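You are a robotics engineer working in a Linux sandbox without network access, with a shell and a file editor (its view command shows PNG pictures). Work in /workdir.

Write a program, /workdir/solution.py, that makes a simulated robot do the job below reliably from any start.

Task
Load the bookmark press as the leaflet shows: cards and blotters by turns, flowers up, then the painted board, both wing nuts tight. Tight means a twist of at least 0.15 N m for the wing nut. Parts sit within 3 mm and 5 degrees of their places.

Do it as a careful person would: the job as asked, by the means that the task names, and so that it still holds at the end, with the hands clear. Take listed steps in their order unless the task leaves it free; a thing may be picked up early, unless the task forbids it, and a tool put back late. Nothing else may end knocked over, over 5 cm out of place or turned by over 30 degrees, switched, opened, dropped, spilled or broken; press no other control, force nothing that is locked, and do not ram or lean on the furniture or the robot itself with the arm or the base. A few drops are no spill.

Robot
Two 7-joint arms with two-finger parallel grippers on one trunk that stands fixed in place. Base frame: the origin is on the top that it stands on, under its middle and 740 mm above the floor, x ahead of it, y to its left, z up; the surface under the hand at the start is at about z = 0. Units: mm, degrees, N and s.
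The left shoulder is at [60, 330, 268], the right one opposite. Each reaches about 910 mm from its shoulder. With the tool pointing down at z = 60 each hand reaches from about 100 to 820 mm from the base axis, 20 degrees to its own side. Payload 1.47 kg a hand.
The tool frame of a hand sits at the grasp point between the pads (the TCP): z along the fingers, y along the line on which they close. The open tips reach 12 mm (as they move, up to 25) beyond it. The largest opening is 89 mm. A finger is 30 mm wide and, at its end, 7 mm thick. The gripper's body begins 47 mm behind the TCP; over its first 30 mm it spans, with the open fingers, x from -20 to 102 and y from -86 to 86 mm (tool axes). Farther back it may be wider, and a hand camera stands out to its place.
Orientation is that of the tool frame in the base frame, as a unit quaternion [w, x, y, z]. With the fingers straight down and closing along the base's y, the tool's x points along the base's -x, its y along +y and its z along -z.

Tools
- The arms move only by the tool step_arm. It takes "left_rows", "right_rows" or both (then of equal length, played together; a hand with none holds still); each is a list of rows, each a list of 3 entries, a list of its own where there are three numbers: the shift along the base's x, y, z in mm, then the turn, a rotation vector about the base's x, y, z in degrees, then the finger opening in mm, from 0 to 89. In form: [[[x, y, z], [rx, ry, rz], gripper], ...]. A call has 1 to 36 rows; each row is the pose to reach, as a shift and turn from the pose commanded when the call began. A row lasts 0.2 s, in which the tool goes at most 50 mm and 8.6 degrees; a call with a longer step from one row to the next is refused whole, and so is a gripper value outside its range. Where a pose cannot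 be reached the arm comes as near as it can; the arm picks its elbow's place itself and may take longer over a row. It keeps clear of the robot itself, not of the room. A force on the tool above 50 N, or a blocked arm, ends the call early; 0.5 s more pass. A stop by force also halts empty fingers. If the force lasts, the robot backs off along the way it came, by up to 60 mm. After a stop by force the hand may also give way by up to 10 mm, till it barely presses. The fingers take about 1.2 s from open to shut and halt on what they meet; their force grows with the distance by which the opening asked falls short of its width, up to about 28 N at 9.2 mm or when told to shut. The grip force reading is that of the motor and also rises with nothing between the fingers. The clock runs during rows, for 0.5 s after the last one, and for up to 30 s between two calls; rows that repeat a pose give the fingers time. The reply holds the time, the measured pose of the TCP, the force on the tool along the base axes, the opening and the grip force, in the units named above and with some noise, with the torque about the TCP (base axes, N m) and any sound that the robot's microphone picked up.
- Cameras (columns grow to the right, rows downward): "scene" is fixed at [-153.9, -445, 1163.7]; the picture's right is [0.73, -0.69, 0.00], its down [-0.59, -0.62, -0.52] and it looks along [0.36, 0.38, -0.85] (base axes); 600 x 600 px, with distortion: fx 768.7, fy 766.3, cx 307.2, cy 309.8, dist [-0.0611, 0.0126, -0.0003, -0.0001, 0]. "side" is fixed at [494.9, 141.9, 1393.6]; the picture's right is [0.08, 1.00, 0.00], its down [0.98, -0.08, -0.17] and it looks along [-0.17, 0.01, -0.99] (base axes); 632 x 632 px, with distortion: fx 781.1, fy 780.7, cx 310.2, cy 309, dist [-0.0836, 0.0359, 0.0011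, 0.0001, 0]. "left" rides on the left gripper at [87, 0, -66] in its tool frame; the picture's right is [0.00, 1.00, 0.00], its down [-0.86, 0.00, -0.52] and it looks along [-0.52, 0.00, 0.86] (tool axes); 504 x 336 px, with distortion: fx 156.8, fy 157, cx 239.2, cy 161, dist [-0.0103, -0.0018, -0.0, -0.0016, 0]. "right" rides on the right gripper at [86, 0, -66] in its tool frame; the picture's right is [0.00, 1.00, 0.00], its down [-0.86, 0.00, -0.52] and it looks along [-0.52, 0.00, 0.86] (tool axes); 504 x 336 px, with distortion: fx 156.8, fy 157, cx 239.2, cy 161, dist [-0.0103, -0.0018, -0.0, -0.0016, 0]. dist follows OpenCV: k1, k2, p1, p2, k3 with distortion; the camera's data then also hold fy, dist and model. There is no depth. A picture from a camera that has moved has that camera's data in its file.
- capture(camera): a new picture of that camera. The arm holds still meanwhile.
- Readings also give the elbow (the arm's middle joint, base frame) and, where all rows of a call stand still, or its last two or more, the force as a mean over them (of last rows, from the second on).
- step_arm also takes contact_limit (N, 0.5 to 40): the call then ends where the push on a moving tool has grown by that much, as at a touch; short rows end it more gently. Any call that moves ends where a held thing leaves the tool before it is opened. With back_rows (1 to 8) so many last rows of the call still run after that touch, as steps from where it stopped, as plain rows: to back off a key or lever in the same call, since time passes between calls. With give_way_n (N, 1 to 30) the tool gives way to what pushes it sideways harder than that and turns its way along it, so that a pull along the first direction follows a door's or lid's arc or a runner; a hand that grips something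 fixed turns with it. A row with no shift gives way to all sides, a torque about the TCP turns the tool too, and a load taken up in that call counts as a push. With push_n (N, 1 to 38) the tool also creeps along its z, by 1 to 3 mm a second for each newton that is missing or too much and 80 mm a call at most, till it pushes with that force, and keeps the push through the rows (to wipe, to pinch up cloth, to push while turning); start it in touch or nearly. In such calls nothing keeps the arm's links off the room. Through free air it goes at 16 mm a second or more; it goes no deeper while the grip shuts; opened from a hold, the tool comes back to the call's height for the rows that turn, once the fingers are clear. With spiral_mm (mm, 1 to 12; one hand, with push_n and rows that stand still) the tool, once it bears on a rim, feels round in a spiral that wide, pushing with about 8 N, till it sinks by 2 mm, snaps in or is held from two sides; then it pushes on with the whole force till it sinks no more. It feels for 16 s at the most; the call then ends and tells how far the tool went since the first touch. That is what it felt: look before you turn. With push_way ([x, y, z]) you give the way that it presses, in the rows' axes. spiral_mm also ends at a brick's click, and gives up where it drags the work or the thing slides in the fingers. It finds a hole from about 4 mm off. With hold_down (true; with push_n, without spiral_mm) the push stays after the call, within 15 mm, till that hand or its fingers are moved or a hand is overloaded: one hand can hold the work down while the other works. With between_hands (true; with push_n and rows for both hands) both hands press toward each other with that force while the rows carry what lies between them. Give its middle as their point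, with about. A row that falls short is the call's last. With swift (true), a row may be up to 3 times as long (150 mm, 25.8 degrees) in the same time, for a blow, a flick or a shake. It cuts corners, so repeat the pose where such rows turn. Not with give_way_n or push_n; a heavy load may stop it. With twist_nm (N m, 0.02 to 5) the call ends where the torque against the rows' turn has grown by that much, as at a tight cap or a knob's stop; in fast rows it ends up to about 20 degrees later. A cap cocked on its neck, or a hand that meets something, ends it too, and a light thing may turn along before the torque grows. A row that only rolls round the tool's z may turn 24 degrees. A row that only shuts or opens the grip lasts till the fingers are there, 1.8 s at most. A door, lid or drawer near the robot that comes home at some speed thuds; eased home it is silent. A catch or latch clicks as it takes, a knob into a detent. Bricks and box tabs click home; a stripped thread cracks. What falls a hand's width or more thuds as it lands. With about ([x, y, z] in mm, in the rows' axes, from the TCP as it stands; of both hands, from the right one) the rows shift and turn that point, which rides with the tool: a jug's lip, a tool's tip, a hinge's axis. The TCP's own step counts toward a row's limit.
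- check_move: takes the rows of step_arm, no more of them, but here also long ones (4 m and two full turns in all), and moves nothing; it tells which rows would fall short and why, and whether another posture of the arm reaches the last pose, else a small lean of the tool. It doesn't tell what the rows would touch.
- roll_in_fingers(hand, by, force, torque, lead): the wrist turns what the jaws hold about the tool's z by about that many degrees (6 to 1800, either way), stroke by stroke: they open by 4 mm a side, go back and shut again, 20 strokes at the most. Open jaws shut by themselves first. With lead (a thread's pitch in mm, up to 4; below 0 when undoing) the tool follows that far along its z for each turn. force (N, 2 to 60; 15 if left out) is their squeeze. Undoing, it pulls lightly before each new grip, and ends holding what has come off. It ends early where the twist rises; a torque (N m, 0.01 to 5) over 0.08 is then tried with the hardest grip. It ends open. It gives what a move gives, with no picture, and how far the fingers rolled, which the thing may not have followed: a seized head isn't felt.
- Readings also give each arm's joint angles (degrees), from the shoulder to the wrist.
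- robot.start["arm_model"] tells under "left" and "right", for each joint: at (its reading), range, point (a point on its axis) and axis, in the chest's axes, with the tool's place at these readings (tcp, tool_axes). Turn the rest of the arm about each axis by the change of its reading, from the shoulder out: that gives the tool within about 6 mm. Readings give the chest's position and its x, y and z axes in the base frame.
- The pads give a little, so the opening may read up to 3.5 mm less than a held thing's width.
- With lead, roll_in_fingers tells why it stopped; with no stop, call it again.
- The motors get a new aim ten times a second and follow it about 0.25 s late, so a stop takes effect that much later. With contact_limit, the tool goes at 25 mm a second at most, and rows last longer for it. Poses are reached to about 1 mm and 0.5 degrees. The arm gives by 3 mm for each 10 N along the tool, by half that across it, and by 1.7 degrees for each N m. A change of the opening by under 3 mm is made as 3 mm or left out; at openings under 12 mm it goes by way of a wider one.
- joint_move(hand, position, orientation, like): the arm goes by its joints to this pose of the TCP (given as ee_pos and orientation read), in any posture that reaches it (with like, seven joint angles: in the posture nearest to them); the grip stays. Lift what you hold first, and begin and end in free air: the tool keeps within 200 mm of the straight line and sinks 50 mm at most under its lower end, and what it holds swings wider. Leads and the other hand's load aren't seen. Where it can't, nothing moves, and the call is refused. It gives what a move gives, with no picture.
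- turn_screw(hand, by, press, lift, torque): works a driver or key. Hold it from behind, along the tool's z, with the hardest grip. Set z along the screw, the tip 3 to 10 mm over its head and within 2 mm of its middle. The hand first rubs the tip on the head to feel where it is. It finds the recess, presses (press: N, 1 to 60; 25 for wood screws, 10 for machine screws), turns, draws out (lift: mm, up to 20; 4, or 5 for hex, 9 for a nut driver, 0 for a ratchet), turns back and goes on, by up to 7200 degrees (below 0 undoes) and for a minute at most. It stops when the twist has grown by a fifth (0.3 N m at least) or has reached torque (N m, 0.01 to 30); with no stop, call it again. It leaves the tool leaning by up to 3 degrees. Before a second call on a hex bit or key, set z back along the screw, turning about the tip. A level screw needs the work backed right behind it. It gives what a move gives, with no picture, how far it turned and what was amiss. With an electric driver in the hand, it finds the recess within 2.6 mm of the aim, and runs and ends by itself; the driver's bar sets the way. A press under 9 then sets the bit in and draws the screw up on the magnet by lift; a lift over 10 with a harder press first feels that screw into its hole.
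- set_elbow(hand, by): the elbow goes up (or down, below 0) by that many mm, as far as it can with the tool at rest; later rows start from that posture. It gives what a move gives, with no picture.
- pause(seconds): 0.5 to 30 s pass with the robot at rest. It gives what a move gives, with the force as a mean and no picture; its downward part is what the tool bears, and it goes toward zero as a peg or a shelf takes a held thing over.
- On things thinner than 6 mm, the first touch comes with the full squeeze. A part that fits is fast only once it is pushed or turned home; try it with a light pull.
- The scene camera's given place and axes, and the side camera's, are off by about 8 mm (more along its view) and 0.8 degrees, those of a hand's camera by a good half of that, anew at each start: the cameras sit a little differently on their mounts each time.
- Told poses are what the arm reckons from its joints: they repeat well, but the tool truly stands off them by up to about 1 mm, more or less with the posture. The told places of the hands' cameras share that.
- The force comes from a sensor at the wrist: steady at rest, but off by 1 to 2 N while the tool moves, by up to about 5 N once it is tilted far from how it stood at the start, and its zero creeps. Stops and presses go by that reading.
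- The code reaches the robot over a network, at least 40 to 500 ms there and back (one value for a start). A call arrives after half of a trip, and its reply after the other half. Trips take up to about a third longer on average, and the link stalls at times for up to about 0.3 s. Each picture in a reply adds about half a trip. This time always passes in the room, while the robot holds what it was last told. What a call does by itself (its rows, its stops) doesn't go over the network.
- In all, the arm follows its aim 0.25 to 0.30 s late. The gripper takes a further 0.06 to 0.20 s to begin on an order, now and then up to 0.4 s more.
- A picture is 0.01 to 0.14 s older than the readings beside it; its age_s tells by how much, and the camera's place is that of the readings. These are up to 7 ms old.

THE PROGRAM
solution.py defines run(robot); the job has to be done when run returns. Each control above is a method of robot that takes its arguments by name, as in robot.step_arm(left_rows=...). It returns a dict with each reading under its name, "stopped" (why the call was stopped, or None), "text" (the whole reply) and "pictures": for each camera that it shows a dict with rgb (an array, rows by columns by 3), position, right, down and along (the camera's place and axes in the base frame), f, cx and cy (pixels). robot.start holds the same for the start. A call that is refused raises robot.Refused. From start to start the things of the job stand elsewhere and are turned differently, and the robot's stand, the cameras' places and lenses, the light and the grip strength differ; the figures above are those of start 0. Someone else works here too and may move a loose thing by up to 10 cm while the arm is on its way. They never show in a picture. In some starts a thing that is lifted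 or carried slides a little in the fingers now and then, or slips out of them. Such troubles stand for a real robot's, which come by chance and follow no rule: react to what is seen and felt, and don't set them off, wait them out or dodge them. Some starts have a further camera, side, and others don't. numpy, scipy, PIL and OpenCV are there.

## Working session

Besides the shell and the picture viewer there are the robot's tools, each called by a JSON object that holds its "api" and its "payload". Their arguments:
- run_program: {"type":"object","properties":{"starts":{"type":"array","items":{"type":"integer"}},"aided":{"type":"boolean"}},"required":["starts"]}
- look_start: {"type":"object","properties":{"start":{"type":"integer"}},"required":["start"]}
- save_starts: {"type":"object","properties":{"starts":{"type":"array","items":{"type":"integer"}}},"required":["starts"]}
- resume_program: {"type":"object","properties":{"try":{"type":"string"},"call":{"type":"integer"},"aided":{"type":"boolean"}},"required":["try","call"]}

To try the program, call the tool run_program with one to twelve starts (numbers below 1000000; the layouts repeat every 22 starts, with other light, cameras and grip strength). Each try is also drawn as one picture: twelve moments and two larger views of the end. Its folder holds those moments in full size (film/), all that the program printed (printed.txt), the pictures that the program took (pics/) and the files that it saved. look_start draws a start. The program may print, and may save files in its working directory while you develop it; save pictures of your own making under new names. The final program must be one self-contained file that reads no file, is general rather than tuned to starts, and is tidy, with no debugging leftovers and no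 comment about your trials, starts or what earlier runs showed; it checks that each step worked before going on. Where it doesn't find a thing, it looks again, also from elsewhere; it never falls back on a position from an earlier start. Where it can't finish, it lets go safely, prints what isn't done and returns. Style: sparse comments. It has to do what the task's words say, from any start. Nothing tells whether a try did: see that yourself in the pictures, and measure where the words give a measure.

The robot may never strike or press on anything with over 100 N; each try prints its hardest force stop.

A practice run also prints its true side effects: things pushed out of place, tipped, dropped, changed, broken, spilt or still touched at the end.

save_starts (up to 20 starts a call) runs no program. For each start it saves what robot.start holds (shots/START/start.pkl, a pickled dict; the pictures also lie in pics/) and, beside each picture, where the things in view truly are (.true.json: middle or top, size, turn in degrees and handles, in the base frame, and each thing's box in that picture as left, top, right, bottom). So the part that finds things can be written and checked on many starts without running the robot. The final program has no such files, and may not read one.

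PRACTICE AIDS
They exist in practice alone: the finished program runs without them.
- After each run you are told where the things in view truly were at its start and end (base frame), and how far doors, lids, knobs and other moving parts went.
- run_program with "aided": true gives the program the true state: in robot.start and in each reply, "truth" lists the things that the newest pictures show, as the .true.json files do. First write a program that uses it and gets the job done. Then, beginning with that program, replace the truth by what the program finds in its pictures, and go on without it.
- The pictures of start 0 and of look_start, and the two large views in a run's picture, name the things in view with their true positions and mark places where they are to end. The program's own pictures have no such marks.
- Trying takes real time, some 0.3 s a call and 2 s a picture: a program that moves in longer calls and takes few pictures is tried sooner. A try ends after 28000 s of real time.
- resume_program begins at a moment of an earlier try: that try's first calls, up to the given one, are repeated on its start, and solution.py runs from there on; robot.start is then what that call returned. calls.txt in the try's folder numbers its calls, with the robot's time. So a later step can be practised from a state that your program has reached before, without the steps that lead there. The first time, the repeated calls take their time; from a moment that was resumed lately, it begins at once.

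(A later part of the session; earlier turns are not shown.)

```bash
cd /workdir && cat dev/src/h_nuts.py
```

```text
    # ------------------------------------------------------------ nuts

    def see_nut(self, arm, near):
        """The pose of the nut near this place, or None, and the relief round it."""
        shots = arm.views(near + grid([-16, 0, 16], [-16, 0, 16], [0]), 3, near[2] + np.array([68, 88, 108]), (0, 20))
        relief = Relief(shots, near, self.room)
        around = relief.at(near + grid([-12, 0, 12], [-12, 0, 12], [0]))
        floors = [z for z in (0, TRAY_FLOOR, self.room.press[2]) if z in around] or [0, TRAY_FLOOR]
        nut, score = fit_nut(shots, near, 12, floors)
        spilling = colour_share(shots, [GREY], middle_of(nut) + 29 * heading(np.arange(0, 360, 5.0)))
        dbg('nut', arm.side, near, nut, middle_of(nut), round(score, 2), round(spilling, 2), truth(arm, 'nut', near))
        return nut if score - 1.5 * spilling > 0.16 else None, relief

    def find_nut(self):
        while self.nuts:
            place = self.nuts.pop(0)
            nut, relief = self.see_nut(self.handiest(place), place)
            if nut is not None:
                return nut, relief
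        raise Trouble("no wing nut is to be seen")

    def nut_spots(self, arm, yaws):
        """Free places where this arm can work on a nut, each with all the yaws, and their costs."""
        places = grid(np.arange(160, 600, 15), np.arange(-600, 601, 15), [0])
        room = self.room.free_radius(places, self.taken())
        places, room = places[room > 36], room[room > 36]
        if not len(places):
            raise Trouble("there is no free place for the nut")
        strain = arm.strain(offset(places[:, :1], places[:, 1:2], WING_GRIP_HEIGHT, np.arange(0, 360, 60)))
        costs = (3 * np.minimum(strain, 1.5).mean(1) + length(places - self.room.press[:3]) / 600
                 + np.exp((36 - room) / 15))
        few = []
        for k in np.argsort(costs):
            if len(few) < 70 and (length(places[few] - places[k]) > 35).all():
                few.append(k)
        return np.vstack([offset(*place, yaws) for place in places[few]]), np.repeat(costs[few], len(yaws))

    def shift_nut(self, worker, nut, relief, daring):
        """Stands a nut on its hub if a hand can, else lays it where the worker will be able to; returns where."""
        hands, gaps, doubt = nut_grasps(nut, relief.at)
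        upright = axes_of(relative(hands, nut))[:, :, 2]
        pitches = np.clip(-np.degrees(np.arctan2(upright[:, 0], upright[:, 2])), LOWEST_PITCH, 45)
        stands = axes_of(compose(offset(pitch=pitches), relative(hands, nut)))[:, 2, 2] > 0.9
        costs = 1.5 * doubt + 2.5 * ~stands + daring * self.random.random(len(hands))
        few = np.argsort(costs)[:5000]
        few = few[doubt[few] < 9]
        options = [costs[few] + arm.strain(hands[few], NARROW_HAND) + 0.5 * (arm is not worker) for arm in self.arms]
        arm = self.arms[np.argmin([option.min(initial=np.inf) + self.whim() for option in options])]
        arm.grip(38)
        k = few[arm.approach(hands[few], costs[few], above=45)]
        hand = hands[k]
        dbg('grasp', arm.side, hand, round(gaps[k]), round(doubt[k], 2), stands[k])
        arm.grip(gaps[k])
        arm.move(self.room.backed(hand, 24), 10)
        if arm.feel(self.room.backed(hand, 4), 3) or arm.feel(hand - offset(z=1.5), 1):
            arm.rise(1.5)
        arm.grip(0)
        arm.load = "nut"
        arm.run(between([arm.aim, self.room.backed(arm.aim, 40)], 10))
        if not self.holds(arm):
            self.release(arm, NUT_OPEN)
            return middle_of(nut)
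        return self.lay_nut(arm, worker, relative(hand, nut), pitches[k] if stands[k] else hand[4], daring)

    def lay_nut(self, arm, worker, held, pitch, daring):
        spots, costs = self.nut_spots(worker, np.arange(0, 360, 15))
        hands = offset(yaw=spots[:, 3], pitch=pitch)
        laid = compose(hands, held)
        hands[:, 2] = -to_world(hands, grid([-PAD_HALF, PAD_HALF], [0], [-tip_reach(arm.gap)]))[..., 2].min(1)
        hands[:, :2] = (spots[:, :3] - middle_of(laid))[:, :2]
        axis = axes_of(laid)[:, None, :, 2]
        if axis[0, 0, 2] < 0.8:
            then = offset(spots[:, :1], spots[:, 1:2], 25, bearing(axis) + [-20, 0, 20], STEEPEST_PITCH)
            cramped = self.room.free_radius(then[..., :3] + 105 * heading(then[..., 3]), overhang=True) < 15
            costs += np.minimum(worker.strain(then, NARROW_HAND) + 2 * cramped, 2) @ [0.75, 1.5, 0.75]
        k = arm.approach(hands, costs + daring * self.random.random(len(costs)), above=22)
        dbg('lay', spots[k], costs[k], costs.min())
        if arm.feel(hands[k] + offset(z=6), 3) or arm.sink(hands[k, 2] + 0.5, 1):
            arm.rise(0.5)
        self.release(arm, max(NUT_OPEN, arm.gap + 12))
        return spots[k, :3] + 7 * UP

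    @staticmethod
    def wing_grasps(arm, nut):
        """Hand poses on a standing nut's wing tips, those on its wings' faces, and the cost of each pair."""
        yaws, turns = grid([90, 270], [-90, 90]).T
        hands = offset(*nut[:2], nut[2] + WING_GRIP_HEIGHT, nut[3] + yaws + np.outer([0, 0.5, 1], turns))
        return hands[0], hands[2], arm.strain(hands, NARROW_HAND).sum(0)

    def is_handy(self, arm, nut, relief):
        sweep = nut[:3] + np.vstack([radius * heading(np.arange(0, 360, 10.0)) for radius in (10, 20, 30, 38)])
        return nut[5] == 0 and relief.at(sweep).max() < nut[2] + 7 and self.wing_grasps(arm, nut)[2].min() < 3

    def take_nut(self, arm, nut):
        """Centres a standing nut by its wing tips, then takes it by the faces of its wings."""
        tips, faces, costs = self.wing_grasps(arm, nut)
        arm.asked_gap = NUT_OPEN + 4
        k = arm.approach(tips, costs, above=25)
        arm.grip(NUT_OPEN + 4)
        arm.sink(tips[k, 2] - 3, 4)
        arm.grip(26)
        centred = arm.pose
        if abs(arm.gap - 2 * WING[:, 0].max()) > 2.5:
            raise Trouble("the nut does not stand between the fingers")
        arm.grip(NUT_OPEN + 4)
        arm.move(np.r_[centred[:2], faces[k, 2:]])
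        arm.grip(0)
        arm.load = "nut"
        arm.held = relative(arm.pose, np.r_[centred[:2], nut[2], arm.pose[3:]])
        dbg('taken', arm.held, truth(arm, 'nut', nut))
        arm.rise(30, 10)

    @staticmethod
    def on_wings(arm):
        return abs(arm.gap - 2 * WING_HALF) < 1.5

    @staticmethod
    def go_over_bolt(arm, hands, strains):
        """Goes above one of the poses from which a half turn is free; returns it."""
        for _ in range(3):
            k = arm.approach(hands, 3 * strains, above=22)
            if arm.can_follow(hands[k] + offset(z=-4, yaw=np.arange(3, -184, -31))):
                return hands[k]
            strains[k] = np.inf
        raise Trouble(f"the {arm.side} hand has no room to turn")

    def start_nut(self, arm, end):
        """Sets the held nut on the bolt's tip and turns it till a light pull shows it to be fast."""
        hands, strains = self.bolt_strains(arm, self.room.press, end)
        hands[:, 2] = BOLT_TOP
        hand = self.go_over_bolt(arm, compose(hands, inverse(arm.held)), strains)
        arm.sag = np.zeros(3)
        for spiral in (0, 4, 7):
            arm.move(hand + offset(z=7), 10)
            if not self.on_wings(arm):
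                raise Trouble("the nut slipped")
            arm.stay(3)
            free = arm.force[2]
            arm.sink(hand[2] - 6, 1)
            dbg('on bolt', arm.pose - hand, truth(arm, 'nut', hand), truth(arm, 'base'))
            if spiral:
                arm.stay(3, push_n=6, spiral_mm=spiral)
            start = np.r_[arm.pose[:2] if spiral else hand[:2], hand[2] - 2, hand[3:]]
            arm.load = None
            self.started.add(end)
            self.turn_nut(arm, start, 180, 5, 22, twist_nm=0.08)
            arm.move(np.r_[start[:2], arm.pose[2] + 5, arm.aim[3:]], 2)
            arm.stay(3)
            dbg('pull', free - arm.force[2], truth(arm, 'nut', hand), truth(arm, 'base'))
            if free - arm.force[2] > 0.6:
                arm.rise(-5, 2)
                return start
            arm.load = "nut"
            self.started.remove(end)
            arm.rise(10)
        raise Trouble("the nut does not catch the thread")

    @staticmethod
    def turn_nut(arm, start, by, push, step, **options):
        """Turns clockwise under a push. The push bends the arm aside, which is learnt and made up for."""
        shift = ((start - arm.aim)[:3] - push * arm.sag) * [1, 1, 0]
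        yaws = np.r_[0, np.linspace(0, -by, int(np.ceil(by / step)) + 1), [-by] * 2]
        stopped = arm.play([[shift.tolist(), [0, 0, yaw], 0] for yaw in yaws.tolist()], push_n=push, **options)
        if arm.fell_short:
            arm.sag /= 2
        elif not stopped and push >= 10:
            arm.sag = np.clip(arm.sag + 0.4 * ((arm.pose - start)[:3] - 0.15 * arm.force) / push, -0.3, 0.3)
        return stopped

    def find_wings(self, arm, start):
        """Takes the wings of a nut on the bolt, near this pose; returns the pose that does, or None."""
        for above, yaw in grid([1.5, 4.5], [0, -60, -120]):
            hand = start + offset(z=above, yaw=yaw)
            arm.move(hand)
            arm.idle_twist += (arm.moment[2] - arm.idle_twist) / 3
            arm.grip(0)
            if self.on_wings(arm):
                return hand
            arm.grip(NUT_OPEN)
        return None

    def regrip(self, arm, start):
        """Lets go of the wings and takes them again half a turn back."""
        arm.asked_gap = NUT_OPEN
        arm.run(np.tile(np.r_[start[:2], arm.pose[2] + 1, arm.aim[3:]], (4, 1)))
        back = (start[3] - arm.aim[3] + 90) % 360 - 90
        arm.play([[[0, 0, 0], [0, 0, yaw], NUT_OPEN] for yaw in np.linspace(0, back, 10)[1:].tolist()])
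        if self.find_wings(arm, start) is None:
            raise Trouble("the nut is not on the bolt")

    def screw_down(self, arm, start):
        """Turns the nut down by half turns, pressing so that the loose press doesn't turn along."""
        strokes, twists = 0, None
        while strokes < 20:
            left = 180 - ((start[3] - arm.aim[3] + 90) % 360 - 90)
            if left < 5:
                if twists:
                    self.ease_off(arm, start)
                strokes += 1
                self.regrip(arm, start + offset(z=-min(6, strokes / 2)))
            elif twists is None:
                twists = [] if self.turn_nut(arm, start, left, 10, 22, twist_nm=0.08) else None
                dbg('stroke', strokes, arm.sag, truth(arm, 'nut', start), truth(arm, 'board'))
            else:
                if arm.force[2] < 8:
                    self.turn_nut(arm, start, 0, 16, 3)
                self.turn_nut(arm, start, min(left, 8), 34, 3)
                twists.append(arm.moment[2] - arm.idle_twist)
                dbg('tighten', twists[-1], truth(arm, 'nut', start), truth(arm, 'board'))
                if twists[-1] >= TIGHT or len(twists) > 2 and min(twists[-3:]) >= TIGHT_ENOUGH:
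                    self.ease_off(arm, start)
                    return self.release(arm, NUT_OPEN)
                if len(twists) > 12 or len(twists) > 4 and twists[-1] < 0.08:
                    twists = None
        self.ease_off(arm, start)
        raise Trouble("the nut does not get tight")

    @staticmethod
    def ease_off(arm, start):
        ends = [arm.aim, np.r_[start[:2], arm.aim[2:]]]
        arm.run(np.linspace(*ends, 4)[[1, 2, 3, 3, 3, 3, 3, 3]], push_n=2)

    def fasten(self, end):
        def screwing_arm(place):
            return min(self.arms, key=lambda arm: self.bolt_strains(arm, self.room.press, end)[1].min()
                       + length(place[:2] - arm.links.shoulder[:2]) / 1000 + self.whim())

        if end in self.started:
            arm = screwing_arm(self.room.press)
            hands, strains = self.bolt_strains(arm, self.measure_press(arm, 3), end)
            start = self.go_over_bolt(arm, hands, strains)
            arm.grip(NUT_OPEN)
            if self.find_wings(arm, start) is not None:
                return self.screw_down(arm, start + offset(z=5))
            self.started.remove(end)
        nut, relief = self.find_nut()
        arm = screwing_arm(nut)
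        self.measure_press(arm, 3)
        for attempt in range(8):
            handy = self.is_handy(arm, nut, relief)
            place = middle_of(nut) if handy else self.shift_nut(arm, nut, relief, 0.5 * max(0, attempt - 1))
            nut, relief = self.see_nut(arm, place)
            if nut is None:
                raise Trouble("the nut is not where it should be")
            if self.is_handy(arm, nut, relief):
                self.take_nut(arm, nut)
                return self.screw_down(arm, self.start_nut(arm, end))
        raise Trouble("the nut does not stand up")
```

```bash
cd /workdir && cat dev/src/a_core.py dev/src/b_shot.py dev/src/e_room.py
```

```text
"""Loads the bookmark press: card, daisies, card, fern, card, painted board, two wing nuts.

A pose is x, y, z, yaw, pitch, roll. A sheet's frame sits on its top face, a nut's under its hub.
A hand's frame sits at the TCP with z up the wrist and the camera on the side of -x.
"""
from contextlib import suppress
from functools import cached_property, partial

import cv2
import numpy as np
from scipy import ndimage, optimize
from scipy.spatial.transform import Rotation

STACK = ("base", "card", "daisy", "card", "fern", "card", "board")
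THICKNESS = {"base": 14.0, "card": 4.0, "daisy": 2.5, "fern": 2.5, "board": 12.0}
TOPS = np.cumsum([THICKNESS[kind] for kind in STACK])
HALF_LENGTH, HALF_WIDTH = 100.0, 28.0
HOLE_X, HOLE_RADIUS = 82.0, 3.9
HOLES = np.array([[-HOLE_X, 0, 0], [HOLE_X, 0, 0]])
BOLT_TOP = 51.0
RAIL_TOP, RIM_TOP, TRAY_FLOOR = 18.0, 12.0, 6.0
PAD_HALF = 15.5
LENS = np.array([-87.0, 0.0, 66.0])
UP = np.array([0.0, 0.0, 1.0])
DOWNWARD = np.diag([-1.0, 1.0, -1.0])


class Trouble(Exception):
    """A step did not work out."""


# ---------------------------------------------------------------- geometry

def wrap(angle, period=360.0):
    return (angle + period / 2) % period - period / 2


def length(v):
    return np.linalg.norm(v, axis=-1)


def unit(v):
    return v / np.maximum(length(v)[..., None], 1e-9)


def heading(angle):
    a = np.radians(angle)
    return np.stack([np.cos(a), np.sin(a), np.zeros_like(a)], -1)


def bearing(v):
    return np.degrees(np.arctan2(v[..., 1], v[..., 0]))


def grid(*axes):
    return np.stack(np.meshgrid(*axes, indexing="ij"), -1).reshape(-1, len(axes)).astype(float)


def offset(x=0.0, y=0.0, z=0.0, yaw=0.0, pitch=0.0, roll=0.0):
    return np.stack(np.broadcast_arrays(x, y, z, yaw, pitch, roll), -1).astype(float)


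def axes_of(pose):
    angles = np.moveaxis(np.radians(pose[..., 3:]), -1, 0)
    (ca, cb, cc), (sa, sb, sc) = np.cos(angles), np.sin(angles)
    return np.stack([ca * cb, ca * sb * sc - sa * cc, ca * sb * cc + sa * sc,
                     sa * cb, sa * sb * sc + ca * cc, sa * sb * cc - ca * sc,
                     -sb, cb * sc, cb * cc], -1).reshape(pose.shape[:-1] + (3, 3))


def pose_of(position, axes):
    angles = [np.arctan2(axes[..., 1, 0], axes[..., 0, 0]), -np.arcsin(np.clip(axes[..., 2, 0], -1, 1)),
              np.arctan2(axes[..., 2, 1], axes[..., 2, 2])]
    return np.concatenate([position, np.degrees(np.stack(angles, -1))], -1)


def to_world(pose, points):
    return np.asarray(points, float) @ axes_of(pose).swapaxes(-1, -2) + pose[..., None, :3]


def to_local(pose, points):
    return (points - pose[..., None, :3]) @ axes_of(pose)


def compose(pose, inner):
    return pose_of(to_world(pose, inner[..., None, :3])[..., 0, :], axes_of(pose) @ axes_of(inner))


def relative(pose, other):
    return pose_of(to_local(pose, other[..., None, :3])[..., 0, :], axes_of(pose).swapaxes(-1, -2) @ axes_of(other))


def inverse(pose):
    return relative(pose, offset())


def segment_distance(points, a, b):
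    share = np.clip(((points - a) * (b - a)).sum(-1) / np.maximum(((b - a) ** 2).sum(-1), 1e-9), 0, 1)
    return length(points - a - share[..., None] * (b - a))


def sheet_distance(pose, points):
    """How far points lie outside a sheet's outline."""
    return (np.abs(to_local(pose, points)[..., :2]) - [HALF_LENGTH, HALF_WIDTH]).max(-1)


def bolt_distance(press, points):
    return length(np.abs(to_local(press, points)[..., :2]) - [HOLE_X, 0])


def tip_reach(gap):
    """How far the finger tips stand beyond the TCP."""
    return np.interp(gap, [0, 14, 25, 36, 46, 56, 70, 80, 89], [24.3, 25.1, 25.1, 24.5, 23.4, 21.8, 18.7, 15.7, 12.3])


# ---------------------------------------------------------------- pictures

TABLE, GREY, TRAY, WOOD, PINK, YELLOW, LEAF, PETAL, DARK = range(9)
# log(red / green) and log(blue / green), once the picture is balanced on the table's colour
HUES = ((TABLE, -0.12, 0.13), (TABLE, -0.25, 0.2), (GREY, 0.0, 0.01), (GREY, 0.03, -0.07), (TRAY, -0.13, -0.1),
        (TRAY, -0.12, -0.25), (WOOD, 0.15, -0.22), (WOOD, 0.2, -0.38), (WOOD, 0.3, -0.6), (WOOD, 0.4, -0.9),
        (PINK, 0.22, 0.1), (PINK, 0.38, 0.1), (YELLOW, 0.03, -0.4), (YELLOW, 0.05, -0.65), (LEAF, -0.3, -0.6),
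        (PETAL, 0.75, -0.3), (PETAL, 0.2, 0.45))


def hues_of(rgb, gains=1):
    unclipped = np.where(rgb > 250, 1.1 * rgb, rgb).astype(np.float32)
    soft = cv2.GaussianBlur(unclipped * gains, (0, 0), 0.8) + 4
    return np.log(soft[..., ::2] / soft[..., 1:2])


def colour_gains(shots):
    """Channel gains that give the table top, the commonest bluish thing, its usual colour."""
    hues = np.vstack([hues_of(shot.raw)[:180:2, 130:370:2].reshape(-1, 2) for shot in shots])
    blueness = hues[:, 1] - hues[:, 0]
    table = np.median(hues[blueness > np.percentile(blueness, 65)], 0)
    for _ in range(4):
        table = np.median(hues[length(hues - table) < 0.06], 0)
    red, blue = np.exp(HUES[0][1:] - table)
    return np.float32([red, 1, blue])


def hidden_by_hand(points, gap):
    """Which points of the hand's frame the fingers hide from the camera."""
    ray = points - LENS
    share = (-PAD_HALF - LENS[0]) / np.maximum(ray[..., :1], 1e-6)
    _, y, z = np.moveaxis(LENS + share * ray, -1, 0)
    fingers = (z > -tip_reach(gap) - 10) & (1.45 * np.abs(y) > gap / 2 - 7) & (np.abs(y) < gap / 2 + 26)
    return (share[..., 0] < 1) & (fingers | (z > np.where(np.abs(y) < gap / 4, 38, 26)))


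class Shot:
    """A picture of a hand camera. The mount is the camera's own shift and turn from its told place."""

    def __init__(self, picture, gains, mount, hand, gap, pillars):
        self.raw, self.gains = np.asarray(picture["rgb"]), gains
        self.told_place = np.array(picture["position"], float)
        self.told_axes = Rotation.from_matrix(np.array([picture[k] for k in ("right", "down", "along")]).T).as_matrix()
        self.focus = np.array([picture["f"], picture.get("fy", picture["f"])])
        self.centre = np.array([picture["cx"], picture["cy"]])
        self.dist = picture.get("dist", np.zeros(5))
        self.mount, self.hand, self.gap, self.pillars = mount, hand, gap, pillars

    @cached_property
    def rgb(self):
        return self.raw.astype(np.float32) * self.gains

    @cached_property
    def hues(self):
        return hues_of(self.raw, self.gains)

    @cached_property
    def labels(self):
        known = np.float32(HUES)
        labels = known[length(self.hues[:, :, None] - known[:, 1:]).argmin(-1), 0].astype(np.uint8)
        labels[cv2.blur(self.rgb, (3, 3)).max(-1) < 40] = DARK
        return labels

    @property
    def place(self):
        return self.told_place + self.told_axes @ self.mount[:3]

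    def project(self, points, mount=None):
        seen = to_local(self.mount if mount is None else mount, (points - self.told_place) @ self.told_axes)
        x, y = np.moveaxis(np.clip(seen[..., :2] / np.maximum(seen[..., 2:], 1e-3), -2, 2), -1, 0)
        k1, k2, p1, p2, _ = self.dist
        r = x * x + y * y
        gain = 1 + k1 * r + k2 * r * r
        return np.stack([x * gain + 2 * p1 * x * y + p2 * (r + 2 * x * x),
                         y * gain + p1 * (r + 2 * y * y) + 2 * p2 * x * y], -1) * self.focus + self.centre

    def sees(self, points):
        pixels = self.project(points)
        seen = ((pixels > 4) & (pixels < np.array(self.labels.shape[::-1]) - 5)).all(-1)
        seen &= unit(points - self.place) @ self.told_axes[:, 2] > 0.47
        for pillar in self.pillars:
            seen &= segment_distance(pillar[:2], self.place[:2], points[..., :2]) > 60
        return seen & ~hidden_by_hand(to_local(self.hand, points), self.gap)

    def read(self, image, points):
        return sample(image, self.project(points))

    def share(self, labels):
        return cv2.GaussianBlur(np.isin(self.labels, labels).astype(np.float32), (0, 0), 0.7)


def sample(image, pixels):
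    count = pixels.size // 2
    where = np.resize(pixels.astype(np.float32), (count // 1024 + 1, 1024, 2))
    way = cv2.INTER_NEAREST if image.dtype == np.uint8 else cv2.INTER_LINEAR
    values = cv2.remap(image, where, None, way, borderMode=cv2.BORDER_REPLICATE)
    return values.reshape((-1,) + image.shape[2:])[:count].reshape(pixels.shape[:-1] + image.shape[2:])


def cells(low, high, step, z=0.0):
    xs, ys = np.arange(low[0], high[0], step), np.arange(low[1], high[1], step)
    return grid(xs, ys, [z]).reshape(len(xs), len(ys), 3)


def mosaic(shots, points):
    """The share of each label at each point; steep, near views count most."""
    votes = np.zeros(points.shape[:-1] + (DARK + 1,), np.float32)
    for shot in shots:
        weight = shot.sees(points) * (300 / length(points - shot.place)) ** 6
        votes += weight[..., None] * (shot.read(shot.labels, points)[..., None] == np.arange(DARK + 1))
    return votes / (votes.sum(-1, keepdims=True) + 1e-3)


# ---------------------------------------------------------------- the room

LEAFLET_HALF_WIDTH, LEAFLET_DEPTH, LEAFLET_HEIGHT = 210.0, 190.0, 270.0
WALL_GAP = 250.0
POST_RADIUS, COLUMN_RADIUS = 42.0, 77.0
PILLAR_RADII = (POST_RADIUS, COLUMN_RADIUS, COLUMN_RADIUS)
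MAP_LOW, MAP_HIGH = (-60, -780), (720, 780)


class Room:
    """The table, and what the arms have to keep clear of. Until it is seen, the worst is assumed."""

    def __init__(self, start):
        shoulders = [start["arm_model"][side]["point"][0] for side in ("left", "right")]
        self.pillars = np.vstack([np.zeros(3), np.add(shoulders, start["chest position"])]) * [1, 1, 0]
        self.wall = min(-640.0, start["right_ee_pos"][1] - 140)
        self.sides = (-390.0, 390.0)
        self.leaflet_foot, self.leaflet_middle, self.leaflet_half = 460.0, 0.0, 1000.0
        self.press = None
        self.points = cells(MAP_LOW, MAP_HIGH, 4)
        self.bare = np.zeros(self.points.shape[:2], bool)

    def learn(self, shots):
        seen = mosaic(shots, self.points)
        xs, ys = self.points[:, 0, 0], self.points[0, :, 1]
        top = seen[(xs > 0) & (xs < 400)][..., [TABLE, TRAY]].sum(-1).mean(0)
        parts = ndimage.label(ndimage.grey_closing(top, 9) > 0.15)[0]
        self.sides = tuple(ys[parts == parts[np.abs(ys).argmin()]][[0, -1]])
        self.wall = min(self.wall, max(self.sides[0], -640) - WALL_GAP)

        paper = ndimage.uniform_filter(seen[..., GREY], (10, int(LEAFLET_HALF_WIDTH / 2)))
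        step = (np.roll(paper, -5, 0) - np.roll(paper, 5, 0)) * ((xs > 400) & (xs < 630))[:, None]
        step *= (ys > self.sides[0] + 120) & (ys < self.sides[1] - 120)
        if step.max() > 0.4:
            self.leaflet_foot, self.leaflet_middle, _ = self.points[np.unravel_index(step.argmax(), step.shape)]
            self.leaflet_half = LEAFLET_HALF_WIDTH + 10
        self.bare = (seen[..., TABLE] > 0.6) & self.on_table(self.points)
        dbg('room', self.sides, self.wall, self.leaflet_foot, self.leaflet_middle, step.max())

    def on_table(self, points):
        x, y = points[..., 0], points[..., 1]
        beside_leaflet = np.abs(y - self.leaflet_middle) > self.leaflet_half
        return ((y > self.sides[0] + 10) & (y < self.sides[1] - 10) & (x > -20)
                & (x < self.leaflet_foot - 15 + beside_leaflet * (LEAFLET_DEPTH - 15))
                & (length(points[..., None, :2] - self.pillars[:, :2]).min(-1) > 72))

    def free_radius(self, points, taken=(), overhang=False):
        """How far the bare table, perhaps with the air beside it, reaches round each point."""
        ys = self.points[..., 1]
        free = self.bare | overhang & ((ys < self.sides[0] + 16) | (ys > self.sides[1] - 16))
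        for pose, is_sheet in taken:
            free &= sheet_distance(pose, self.points) > 0 if is_sheet else length(self.points[..., :2] - pose[:2]) > 24
        radius = 4 * ndimage.distance_transform_edt(free).astype(np.float32)
        return sample(radius, ((points[..., :2] - MAP_LOW) / 4)[..., ::-1])

    def clearance(self, points):
        x, y, z = np.moveaxis(points, -1, 0)
        leaflet = np.maximum.reduce([0.85 * (self.leaflet_foot - 10 - x) + 0.52 * z, z - LEAFLET_HEIGHT,
                                     np.abs(y - self.leaflet_middle) - self.leaflet_half])
        post, *columns = self.pillars
        return np.minimum.reduce([leaflet, self.leaflet_foot + LEAFLET_DEPTH - 20 - x, y - self.wall,
                                  segment_distance(points, post, post + 120 * UP) - POST_RADIUS,
                                  segment_distance(points, post + [-30, 0, 140], post + [-200, 0, 750]) - 35]
                                 + [segment_distance(points, foot + 52 * UP, foot + 268 * UP) - COLUMN_RADIUS
                                    for foot in columns])

    def from_pillar(self, place):
        """The direction away from the nearest of the robot's pillars, and the distance from its side."""
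        ways = (place[:3] - self.pillars) * [1, 1, 0]
        distances = length(ways) - PILLAR_RADII
        return unit(ways[distances.argmin()]), distances.min()

    def backed(self, hand, by):
        """The hand drawn back, half upward and half along its fingers; more flatly from under a pillar's bulge."""
        _, across, along = axes_of(hand).T
        way = UP + along + 1.4 * unit(along * [1, 1, 0]) * (along[2] < 0.97 and self.from_pillar(hand)[1] < 55)
        return hand + offset(*by * unit(way - (way @ across) * across))

    def lifted(self, hand, height):
        """The hand raised to this height, and meanwhile drawn away from a pillar that it is near."""
        away, distance = self.from_pillar(hand)
        return hand + offset(*max(0, 95 - distance) * away + (height - hand[2]) * UP) * (hand[2] < height)

    def overlap(self, points):
        """How far each set of points has to rise to be clear of the table and the press."""
        heights = np.select([bolt_distance(self.press, points) < 10, sheet_distance(self.press, points) < 1],
                            [BOLT_TOP, self.press[2]])
        return np.maximum(0, (heights - points[..., 2]).max(-1))

    def press_clearance(self, points):
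        z = points[..., 2]
        return np.minimum(np.maximum(sheet_distance(self.press, points), z - self.press[2]),
                          np.maximum(bolt_distance(self.press, points) - 19, z - BOLT_TOP - 10))
```

```bash
cd /workdir && cat dev/src/f_arm.py; cat dev/flip.py; cat dev/sh.py; cat dev/dbg.py
```

```text
# ---------------------------------------------------------------- the arms

# x, y, z and radius in the hand's frame
WRIST = [[0, 0, 108, 54], [-92, 0, 75, 25], [0, 0, 175, 45], [0, 0, 247, 50]]
WIDE_HAND = np.vstack([WRIST, grid([0], [-55, 0, 55], [0], [20]), grid([0], [-58, 58], [65], [24])])
NARROW_HAND = np.vstack([WRIST, grid([-8, 8], [-19, 19], [-17], [11]), grid([0], [-26, 26], [12], [20]),
                         grid([0], [-44, 44], [55], [24])])
SHEET_HAND = np.vstack([WIDE_HAND, grid([-80, 80], [0], [-15], [34])])
JOINT_RESERVE = np.array([5, 3, 5, 1, 5, 5, 10])
OTHER_ARM_RADIUS = 125.0
CRUISE, SHEET_CRUISE = 105.0, 85.0
WIDE_OPEN, NUT_OPEN, TOUCH_GAP = 89.0, 46.0, 14.0
SHEET_OPEN, SHEET_GRIP, SHEET_HOLD = 66.0, 51.0, 2 * HALF_WIDTH
REST = {"left": offset(330, 600, 330, -135), "right": offset(385, -515, 330, 150)}


class Linkage:
    """Kinematics of one arm, for many joint sets at once."""

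    def __init__(self, model, chest):
        self.at = np.array(model["at"], float)
        self.low, self.high = np.array(model["range"], float).T
        self.axis = unit(np.array(model["axis"], float))
        self.point = np.array(list(model["point"]) + [model["tcp"]], float) + chest
        self.hand = np.array(model["tool_axes"], float).T @ DOWNWARD
        self.shoulder = self.point[0]
        self.cross = np.array([np.cross(np.eye(3), a) for a in self.axis])

    def forward(self, joints):
        """Places of the joints and the TCP, axes of the joints, axes of the hand."""
        angle = np.radians(joints - self.at)[:, :, None, None]
        own = np.eye(3) + np.sin(angle) * self.cross + (1 - np.cos(angle)) * (self.cross @ self.cross)
        frame = np.eye(3)
        places, axes = [np.tile(self.shoulder, (len(joints), 1))], []
        for k in range(7):
            frame = frame @ own[:, k]
            axes.append(frame @ self.axis[k])
            places.append(places[-1] + frame @ (self.point[k + 1] - self.point[k]))
        return np.stack(places, 1), np.stack(axes, 1), frame @ self.hand

    def follow(self, joints, poses, rounds):
        """Moves the joints by the least amount to the poses."""
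        goal = axes_of(poses)
        for _ in range(rounds):
            places, axes, hand = self.forward(joints)
            error = np.hstack([(poses[:, :3] - places[:, 7]) / 300, np.cross(hand, goal, axis=1).sum(2) / 2])
            jacobian = np.concatenate([np.cross(axes, places[:, 7:] - places[:, :7]) / 300, axes], 2)
            normal = jacobian.swapaxes(1, 2) @ jacobian + 1e-3 * np.eye(6)
            step = np.degrees(jacobian @ np.linalg.solve(normal, error[:, :, None]))[:, :, 0]
            joints = joints + step / np.maximum(1, np.abs(step).max(1, keepdims=True) / 25)
        return joints

    def natural(self, poses):
        """Joints for the poses with the elbow up."""
        azimuth = bearing(poses[:, :3] + 200 * axes_of(poses)[:, :, 2] - self.shoulder)
        joints = np.tile([0.0, -15, 0, 130, 0, 65, 0], (len(poses), 1))
        joints[:, 0] = azimuth * np.sign(self.axis[0, 2])
        joints[:, 6] = wrap(poses[:, 3] - azimuth - 180) * -np.sign(self.axis[0, 2])
        joints = self.follow(joints, poses, 8)
        joints[:, 6] = wrap(joints[:, 6])
        return joints


def between(poses, step, turn=7.5):
    """The poses along straight lines through the given ones, without the first."""
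    parts = []
    for a, b in zip(poses, poses[1:]):
        count = np.ceil(max(length(b[:3] - a[:3]) / step, length(b[3:] - a[3:]) / turn))
        parts.extend(np.linspace(a, b, int(count) + 1)[1:])
    return np.array(parts or poses[-1:])


def rows_for(start, poses, gap):
    turns = Rotation.from_matrix(axes_of(poses) @ axes_of(start).T).as_rotvec(degrees=True)
    turns -= 360 * unit(turns) * (np.abs(poses[:, 3:4] - start[3] - turns[:, 2:]) > 180)
    return [[shift, turn, float(gap)] for shift, turn in zip((poses - start)[:, :3].tolist(), turns.tolist())]


class Arm:
    def __init__(self, robot, side, room):
        self.robot, self.side, self.room = robot, side, room
        self.sign = 1 if side == "left" else -1
        self.links = Linkage(robot.start["arm_model"][side], robot.start["chest position"])
        self.rest = REST[side]
        self.rest_joints = self.links.natural(self.rest[None])[0]
        self.resting_line = self.links.forward(self.rest_joints[None])[0][0, [0, 2, 4, 6, 7]]
        self.other = None
        self.sag, self.idle_twist = np.zeros(3), 0.0
        self.mount, self.gains, self.calibrated = np.zeros(6), np.ones(3, np.float32), False
        self.asked_gap, self.load, self.held = WIDE_OPEN, None, None
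        self.note(robot.start)

    def note(self, reply):
        w, x, y, z = reply[self.side + "_orientation"]
        self.pose = pose_of(np.array(reply[self.side + "_ee_pos"], float),
                            Rotation.from_quat([x, y, z, w]).as_matrix() @ DOWNWARD)
        self.aim = self.pose
        self.joints = np.array(reply[self.side + "_joint angles"], float)
        self.gap, self.fell_short = reply[self.side + "_finger_gap"], "out of reach" in reply["text"]
        self.force, self.moment = np.array(reply[self.side + "_ft_force"]), np.array(reply[self.side + "_moment"])

    def play(self, rows, **options):
        """One call of step_arm. Rows count from the commanded pose, so that is kept track of as the aim."""
        shift, turn, _ = rows[-1]
        aim = pose_of(self.aim[:3] + shift, Rotation.from_rotvec(turn, degrees=True).as_matrix() @ axes_of(self.aim))
        reply = self.robot.step_arm(**{self.side + "_rows": rows}, **options)
        self.note(reply)
        miss = relative(aim, self.pose)
        if not (reply["stopped"] or self.fell_short) and "push_n" in options:
            self.aim = np.r_[aim[:2], self.pose[2] - 0.4 * self.force[2], aim[3:]]
        elif not reply["stopped"] and length(miss) < 2.5:
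            self.aim = compose(aim, 0.2 * miss * np.repeat([any(shift), length(turn) > 1e-6], 3))
        dbg(' ', self.side[0], reply['time_s'], self.pose, self.gap, reply[self.side + '_ft_force'], self.moment[2], options or '', (reply['stopped'] or '').replace('the force on the tool changed by as much as was asked', 'touch').split('; the comm')[0], [k for k in reply if 'reach' in k or 'sound' in k or 'heard' in k] or '')
        return reply["stopped"]

    def unwrapped(self, pose):
        return np.r_[pose[:3], self.aim[3] + wrap(pose[3] - self.aim[3]), pose[4:]]

    def run(self, poses, **options):
        """Plays the poses, one a row; tells why it was stopped, if it was."""
        start = self.aim
        for part in np.array_split(poses, np.ceil(len(poses) / 23)):
            stopped = self.play(rows_for(start, part, self.asked_gap), **options)
            if stopped:
                return stopped
            start = part[-1]
        return None

    def follow(self, poses):
        stopped = self.run(poses)
        miss = relative(poses[-1], self.pose)
        if stopped or length(miss[:3]) > 8 or length(miss[3:]) > 4:
            raise Trouble(f"the {self.side} hand did not arrive ({stopped or 'out of reach'})")

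    def move(self, pose, step=45):
        self.follow(between([self.aim, self.unwrapped(pose)], step))

    def rise(self, by, step=45):
        self.move(self.aim + offset(z=by), step)

    def feel(self, pose, step, limit=3):
        """Goes straight to the pose; tells whether it touched something on the way."""
        return bool(self.run(between([self.aim, self.unwrapped(pose)], step), contact_limit=limit))

    def sink(self, z, step=2.0, limit=3):
        return self.feel(np.r_[self.aim[:2], z, self.aim[3:]], step, limit)

    def stay(self, rows, **options):
        self.run(np.tile(self.aim, (rows, 1)), **options)

    def grip(self, gap):
        if gap != self.asked_gap or abs(gap - self.gap) > 3:
            self.asked_gap = gap
            self.stay(1)

    def shoot(self):
        picture = self.robot.capture(camera=self.side)["pictures"][self.side]
        dbg('shot', keep(picture, self))
        return Shot(picture, self.gains, self.mount, self.pose, self.gap, self.room.pillars)

    @property
    def shape(self):
        if self.load in THICKNESS or self.asked_gap == SHEET_OPEN:
            return SHEET_HAND
        return NARROW_HAND if self.asked_gap < 55 else WIDE_HAND

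    def margins(self, poses, shape):
        """How far, in about mm, the arm stays from obstacles and from where it would halt; and its joints."""
        joints = self.links.natural(poses)
        places, _, hand = self.links.forward(joints)
        elbow, wrist = places[:, 3:4], places[:, 4:5]
        # the arm picks its own posture, so the wrist of a tilted hand may hang below it
        hanging = to_world(poses, [[0, 0, 247]]) - 76 * length(hand[:, None, None, :2, 2]) * UP
        centres = np.concatenate([wrist, (wrist + elbow) / 2, hanging, to_world(poses, shape[:, :3])], 1)
        radii = np.r_[55, 55, 50, shape[:, 3]]
        clear = self.room.clearance(centres)
        if self.room.press is not None:
            at_work = (sheet_distance(self.room.press, poses[:, None, :3]) < 0) | (shape is SHEET_HAND)
            clear = np.minimum(clear, self.room.press_clearance(centres) + 1000 * at_work)
        line = self.other.resting_line
        apart = segment_distance(centres[:, :, None], line[:-1], line[1:]).min(2) - OTHER_ARM_RADIUS
        slack = np.minimum(joints - self.links.low, self.links.high - joints) - JOINT_RESERVE
        missed = (length(places[:, 7] - poses[:, :3]) > 3) | (np.abs(hand - axes_of(poses)).max((1, 2)) > 0.03)
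        own = np.minimum.reduce([(apart - radii).min(1), (slack * [1, 1, 1, 6, 1, 1, 1]).min(1),
                                 joints[:, 3] - 35, 194 - 2 * np.abs(joints[:, 4]), 2 * joints[:, 5] + 10])
        return (clear - radii).min(1), own - 1000 * missed, joints

    def strain(self, poses, shape=WIDE_HAND):
        """A cost for each pose that grows near obstacles, and is infinite where the arm can't go."""
        room, own, _ = self.margins(poses.reshape(-1, 6), shape)
        strain = np.exp(-np.clip(np.minimum(room, own), -20, 100) / 12)
        return np.where((room > 0) & (own > -15), strain, np.inf).reshape(poses.shape[:-1])

    def can_follow(self, path):
        path = path + (self.unwrapped(path[0]) - path[0])
        checked = path[np.abs(path[:, 3] - self.aim[3]) < 320]
        rows = rows_for(self.aim, checked[::-(len(checked) // 36 + 1)][::-1], self.asked_gap)
        return f"{self.side} hand would fall short" not in self.robot.check_move(**{self.side + "_rows": rows})

    def route(self, goal, above, insist=False):
        """Poses that lead to just above the goal, from where it can be reached; or None."""
        ways = []
        cruise = SHEET_CRUISE if self.load in THICKNESS else CRUISE
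        near = self.unwrapped(goal)
        for end in (near, near - offset(yaw=360 * np.sign(near[3] - self.aim[3]))):
            short = self.room.backed(end, above)
            first, last = (self.room.lifted(p, cruise) for p in (self.aim, short))
            out, back = (offset(350, *p[1:4]) for p in (first, last))
            for vias in ([], [out], [back], [out, back]):
                path = between([self.aim, first, *vias, last, short], 45)
                room, own, joints = self.margins(np.vstack([self.pose, path]), self.shape)
                wrist = np.unwrap(np.r_[self.joints[6], joints[:, 6]], period=360)
                if insist or room.min() > min(0, room[0]) - 10:
                    cost = 5 * np.exp(-np.maximum(-30, own) / 15).sum() + 5 * np.exp(-room / 8).sum()
                    ways.append((cost + len(path) + 300 * (abs(wrist[-1]) > 180), np.vstack([path, end])))
        paths = [path for _, path in sorted(ways, key=lambda way: way[0])]
        for path in paths:
            if self.can_follow(path):
                return path[:-1]
        dbg('no route', self.side, goal, len(paths), self.joints)
        return paths[0][:-1] if insist else None

    def approach(self, goals, costs=0, above=0):
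        """Goes to, or to just above, the cheapest of the goals that it can reach; tells which."""
        self.other.park()
        way = length(goals[:, :3] - self.pose[:3]) / 1500 + np.abs(wrap(goals[:, 3] - self.pose[3])) / 600
        costs = costs + way + self.strain(goals, self.shape)
        for _ in range(3 * np.isfinite(costs).any()):
            k, path = self.cheapest_route(goals, costs.copy(), above)
            if path is not None:
                self.follow(path)
                if self.mend_posture():
                    return k
            self.unwind()
        raise Trouble(f"the {self.side} hand finds no way there")

    def cheapest_route(self, goals, costs, above):
        for _ in range(min(8, np.isfinite(costs).sum())):
            k = costs.argmin()
            path = self.route(goals[k], above)
            if path is not None:
                return k, path
            costs += 2 * (length(relative(goals[k], goals)) < 25)
            costs[k] = np.inf
        return None, None

    def mend_posture(self):
        """Raises the elbow; tells whether the joints of an upright hand are then as planned."""
        _, own, planned = self.margins(self.pose[None], WIDE_HAND)
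        now, best = self.links.forward(np.vstack([self.joints, planned]))[0][:, 3, 2]
        dbg('  elbow', self.joints, best - now)
        if best - now > 8 and own[0] > 10:
            with suppress(self.robot.Refused):
                self.note(self.robot.set_elbow(hand=self.side, by=float(best - now)))
                dbg('  raised', self.joints, self.pose)
        return length(self.pose[4:]) > 10 or np.abs(self.joints - planned).max() < 90

    def unwind(self):
        """Brings the joints back to their usual posture, high over the middle of the table."""
        pose = offset(345, 45 * self.sign, 330, 135 * self.sign)
        self.run(self.route(pose, 0, insist=True))
        dbg('unwind', self.side, self.joints)
        if length(self.pose[:3] - pose[:3]) < 50:
            self.set_joints(self.links.natural(pose[None])[0])

    def set_joints(self, joints):
        change = np.abs(joints - self.joints).max()
        stages = np.linspace(self.joints, joints, int(change / 50 + 0.5) + 1)[1:]
        for stage in stages:
            places, _, hand = self.links.forward(stage[None])
            x, y, z, w = Rotation.from_matrix(hand[0] @ DOWNWARD).as_quat().tolist()
            with suppress(self.robot.Refused):
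                self.note(self.robot.joint_move(hand=self.side, position=places[0, 7].tolist(),
                                                orientation=[w, x, y, z], like=stage.tolist()))
            dbg('  joints', stage, self.joints)

    def park(self):
        if length(relative(self.rest, self.pose)) > 15:
            if abs(self.joints[4]) > 100:
                self.unwind()
            self.run(self.route(self.rest, 0, insist=True))
            if abs(self.joints[4]) < 60 and length(self.pose[:3] - self.rest[:3]) < 50:
                self.set_joints(self.rest_joints)

    def views(self, points, count, heights, pitches=(0,), yaw=None, turning=0.0):
        """Pictures of the points from different sides, near the yaw if one is given."""
        self.grip(WIDE_OPEN)
        middle = points.mean(0)
        span = np.arange(-150, 151, 25) if np.ptp(points, axis=0).max() > 100 else np.arange(-90, 91, 18)
        x, y, z, turn, pitch = grid(span, span, heights, np.arange(0, 360, 20), pitches).T
        hands = offset(middle[0] + x, middle[1] + y, z, turn + (yaw or 0), pitch)
        hands[:, :2] -= (axes_of(hands) @ LENS)[:, :2]
        eyes = to_world(hands, LENS[None])
        local = to_local(hands, points)
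        ahead, aside, up = np.moveaxis(local - LENS, -1, 0)
        unseen = (ahead < 0.17 * up) | (np.abs(aside) > 0.6 * ahead - up) | hidden_by_hand(local, self.gap)
        for pillar in self.room.pillars:
            unseen |= segment_distance(pillar[:2], eyes[..., :2], points[:, :2]) < 62
        press = self.room.press
        if press is not None and middle[2] < press[2] - 8:
            for share in np.array([0.4, 1]) * (press[2] - middle[2]) / (np.mean(heights) + LENS[2] - middle[2]):
                unseen |= sheet_distance(press, points + share * (eyes - points)) < 0
        sight = unit(eyes[:, 0] - middle)
        costs = 8 * unseen.mean(1) + length(eyes - points).mean(1) / 150 + 3 * (1 - sight[:, 2])
        if yaw is not None:
            costs += np.abs(wrap(turn)) / 50
        if press is not None:
            costs[(z < 75 + pitch) & (sheet_distance(press, hands[:, :3]) < 60)] = np.inf
        order = np.argsort(costs)[:2500]
        order = order[np.isfinite(self.strain(hands[order]))][:900]
        hands, sight, unseen, costs = hands[order], sight[order], unseen[order], costs[order]
        shots = []
        for _ in range(count):
            k = self.approach(hands, costs)
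            shots.append(self.shoot())
            costs += 1.5 * np.exp(-(length(sight - sight[k]) / 0.45) ** 2) + 12 * (unseen & unseen[k]).mean(1)
            costs += turning * np.exp(-(wrap(hands[:, 3] - hands[k, 3]) / 60) ** 2)
        return shots


_load = Job.load_layer; _flipped = set()
def _load_flip(self, number):
    kind = STACK[number]
    if kind != "card" and kind not in _flipped:
        arm = self.pick_sheet(kind, self.loose(kind))
        _flipped.add(kind); dbg('FLIP', kind)
        arm.held = self.sheet_in_hand(arm, PINCHED)
        self.turn_over(arm, kind)
    return _load(self, number)
Job.load_layer = _load_flip
_feel = Arm.feel
def _feel_shot(self, pose, step, limit=3):
    r = _feel(self, pose, step, limit)
    if limit == 6: self.shoot(); self.other.shoot(); dbg('MEET', self.joints, self.other.joints)
    return r
Arm.feel = _feel_shot
exec(open('/workdir/dev/data.py').read())
def shots_of(run):
    f=open(glob.glob(f'/workdir/runs/{run}/shots.pkl')[0],'rb'); out=[]
    while True:
        try: p,g,m,pose,gap,hold,side,T=pickle.load(f)
        except EOFError: return out
        p['rgb']=cv2.imdecode(p['rgb'],1); s=Shot(p,g,m,pose,gap,PIL); s.side=side; s.T=T; out.append(s)
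def tr(s,n): return [t for t in s.T if n in t['name'] and 'tray' not in t['name']]
if __name__=='__main__' and sys.argv[0].endswith('sh.py'):
    ims=[]
    for a in sys.argv[1:]:
        if 'start' in a: S=shots_of(a)
        elif a.endswith('l'): ims.append(PAL[S[int(a[:-1])].labels])
        else: ims.append(S[int(a)].raw)
    save('/workdir/dev/m0.png',tile(ims,2 if len(ims)<=4 else 3))


import pickle as _pk, time as _tm, os as _os
_out=[None]; _n=[0]; _t0=_tm.time()
np.set_printoptions(suppress=True,precision=2,linewidth=250,legacy='1.25')
def dbg(*a):
    if _out[0] is None: _out[0]=open('out.txt','w',buffering=1)
    if a[0]=='STEP': a+=('real',round(_tm.time()-_t0))
    print(*[' '.join(str(x).split()) if not isinstance(x,str) else x for x in a],file=_out[0])
def keep(picture,arm):
    _n[0]+=1
    p=dict(picture); p['rgb']=cv2.imencode('.png',np.asarray(p['rgb']))[1]
    with open('shots.pkl','ab') as f: _pk.dump((p,arm.gains,arm.mount,arm.pose,arm.gap,arm.load in THICKNESS,arm.side,_T[0]),f)
    return _n[0]-1
_T=[[]]
def truth(arm,name,near=None):
    t=[t for t in _T[0] if name in t['name'] and 'tray' not in t['name']]
    if near is not None: t.sort(key=lambda t:np.linalg.norm(np.array(t['centre'][:2])-near[:2]))
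    return ('T',t[0]['centre'],t[0]['yaw'],t[0]['tilt']) if t else ''
class _Spy:
    def __init__(s,r): s.r=r; s.start=r.start; s.Refused=r.Refused
    def __getattr__(s,n):
        def f(**k):
            r=getattr(s.r,n)(**k)
            if r.get('truth'): _T[0]=r['truth']
            if n=='check_move' and 'short' in r['text']: dbg('  check',r['text'][r['text'].find('('):][:90])
            return r
        return f
_run=run
def run(robot): _run(_Spy(robot))
```

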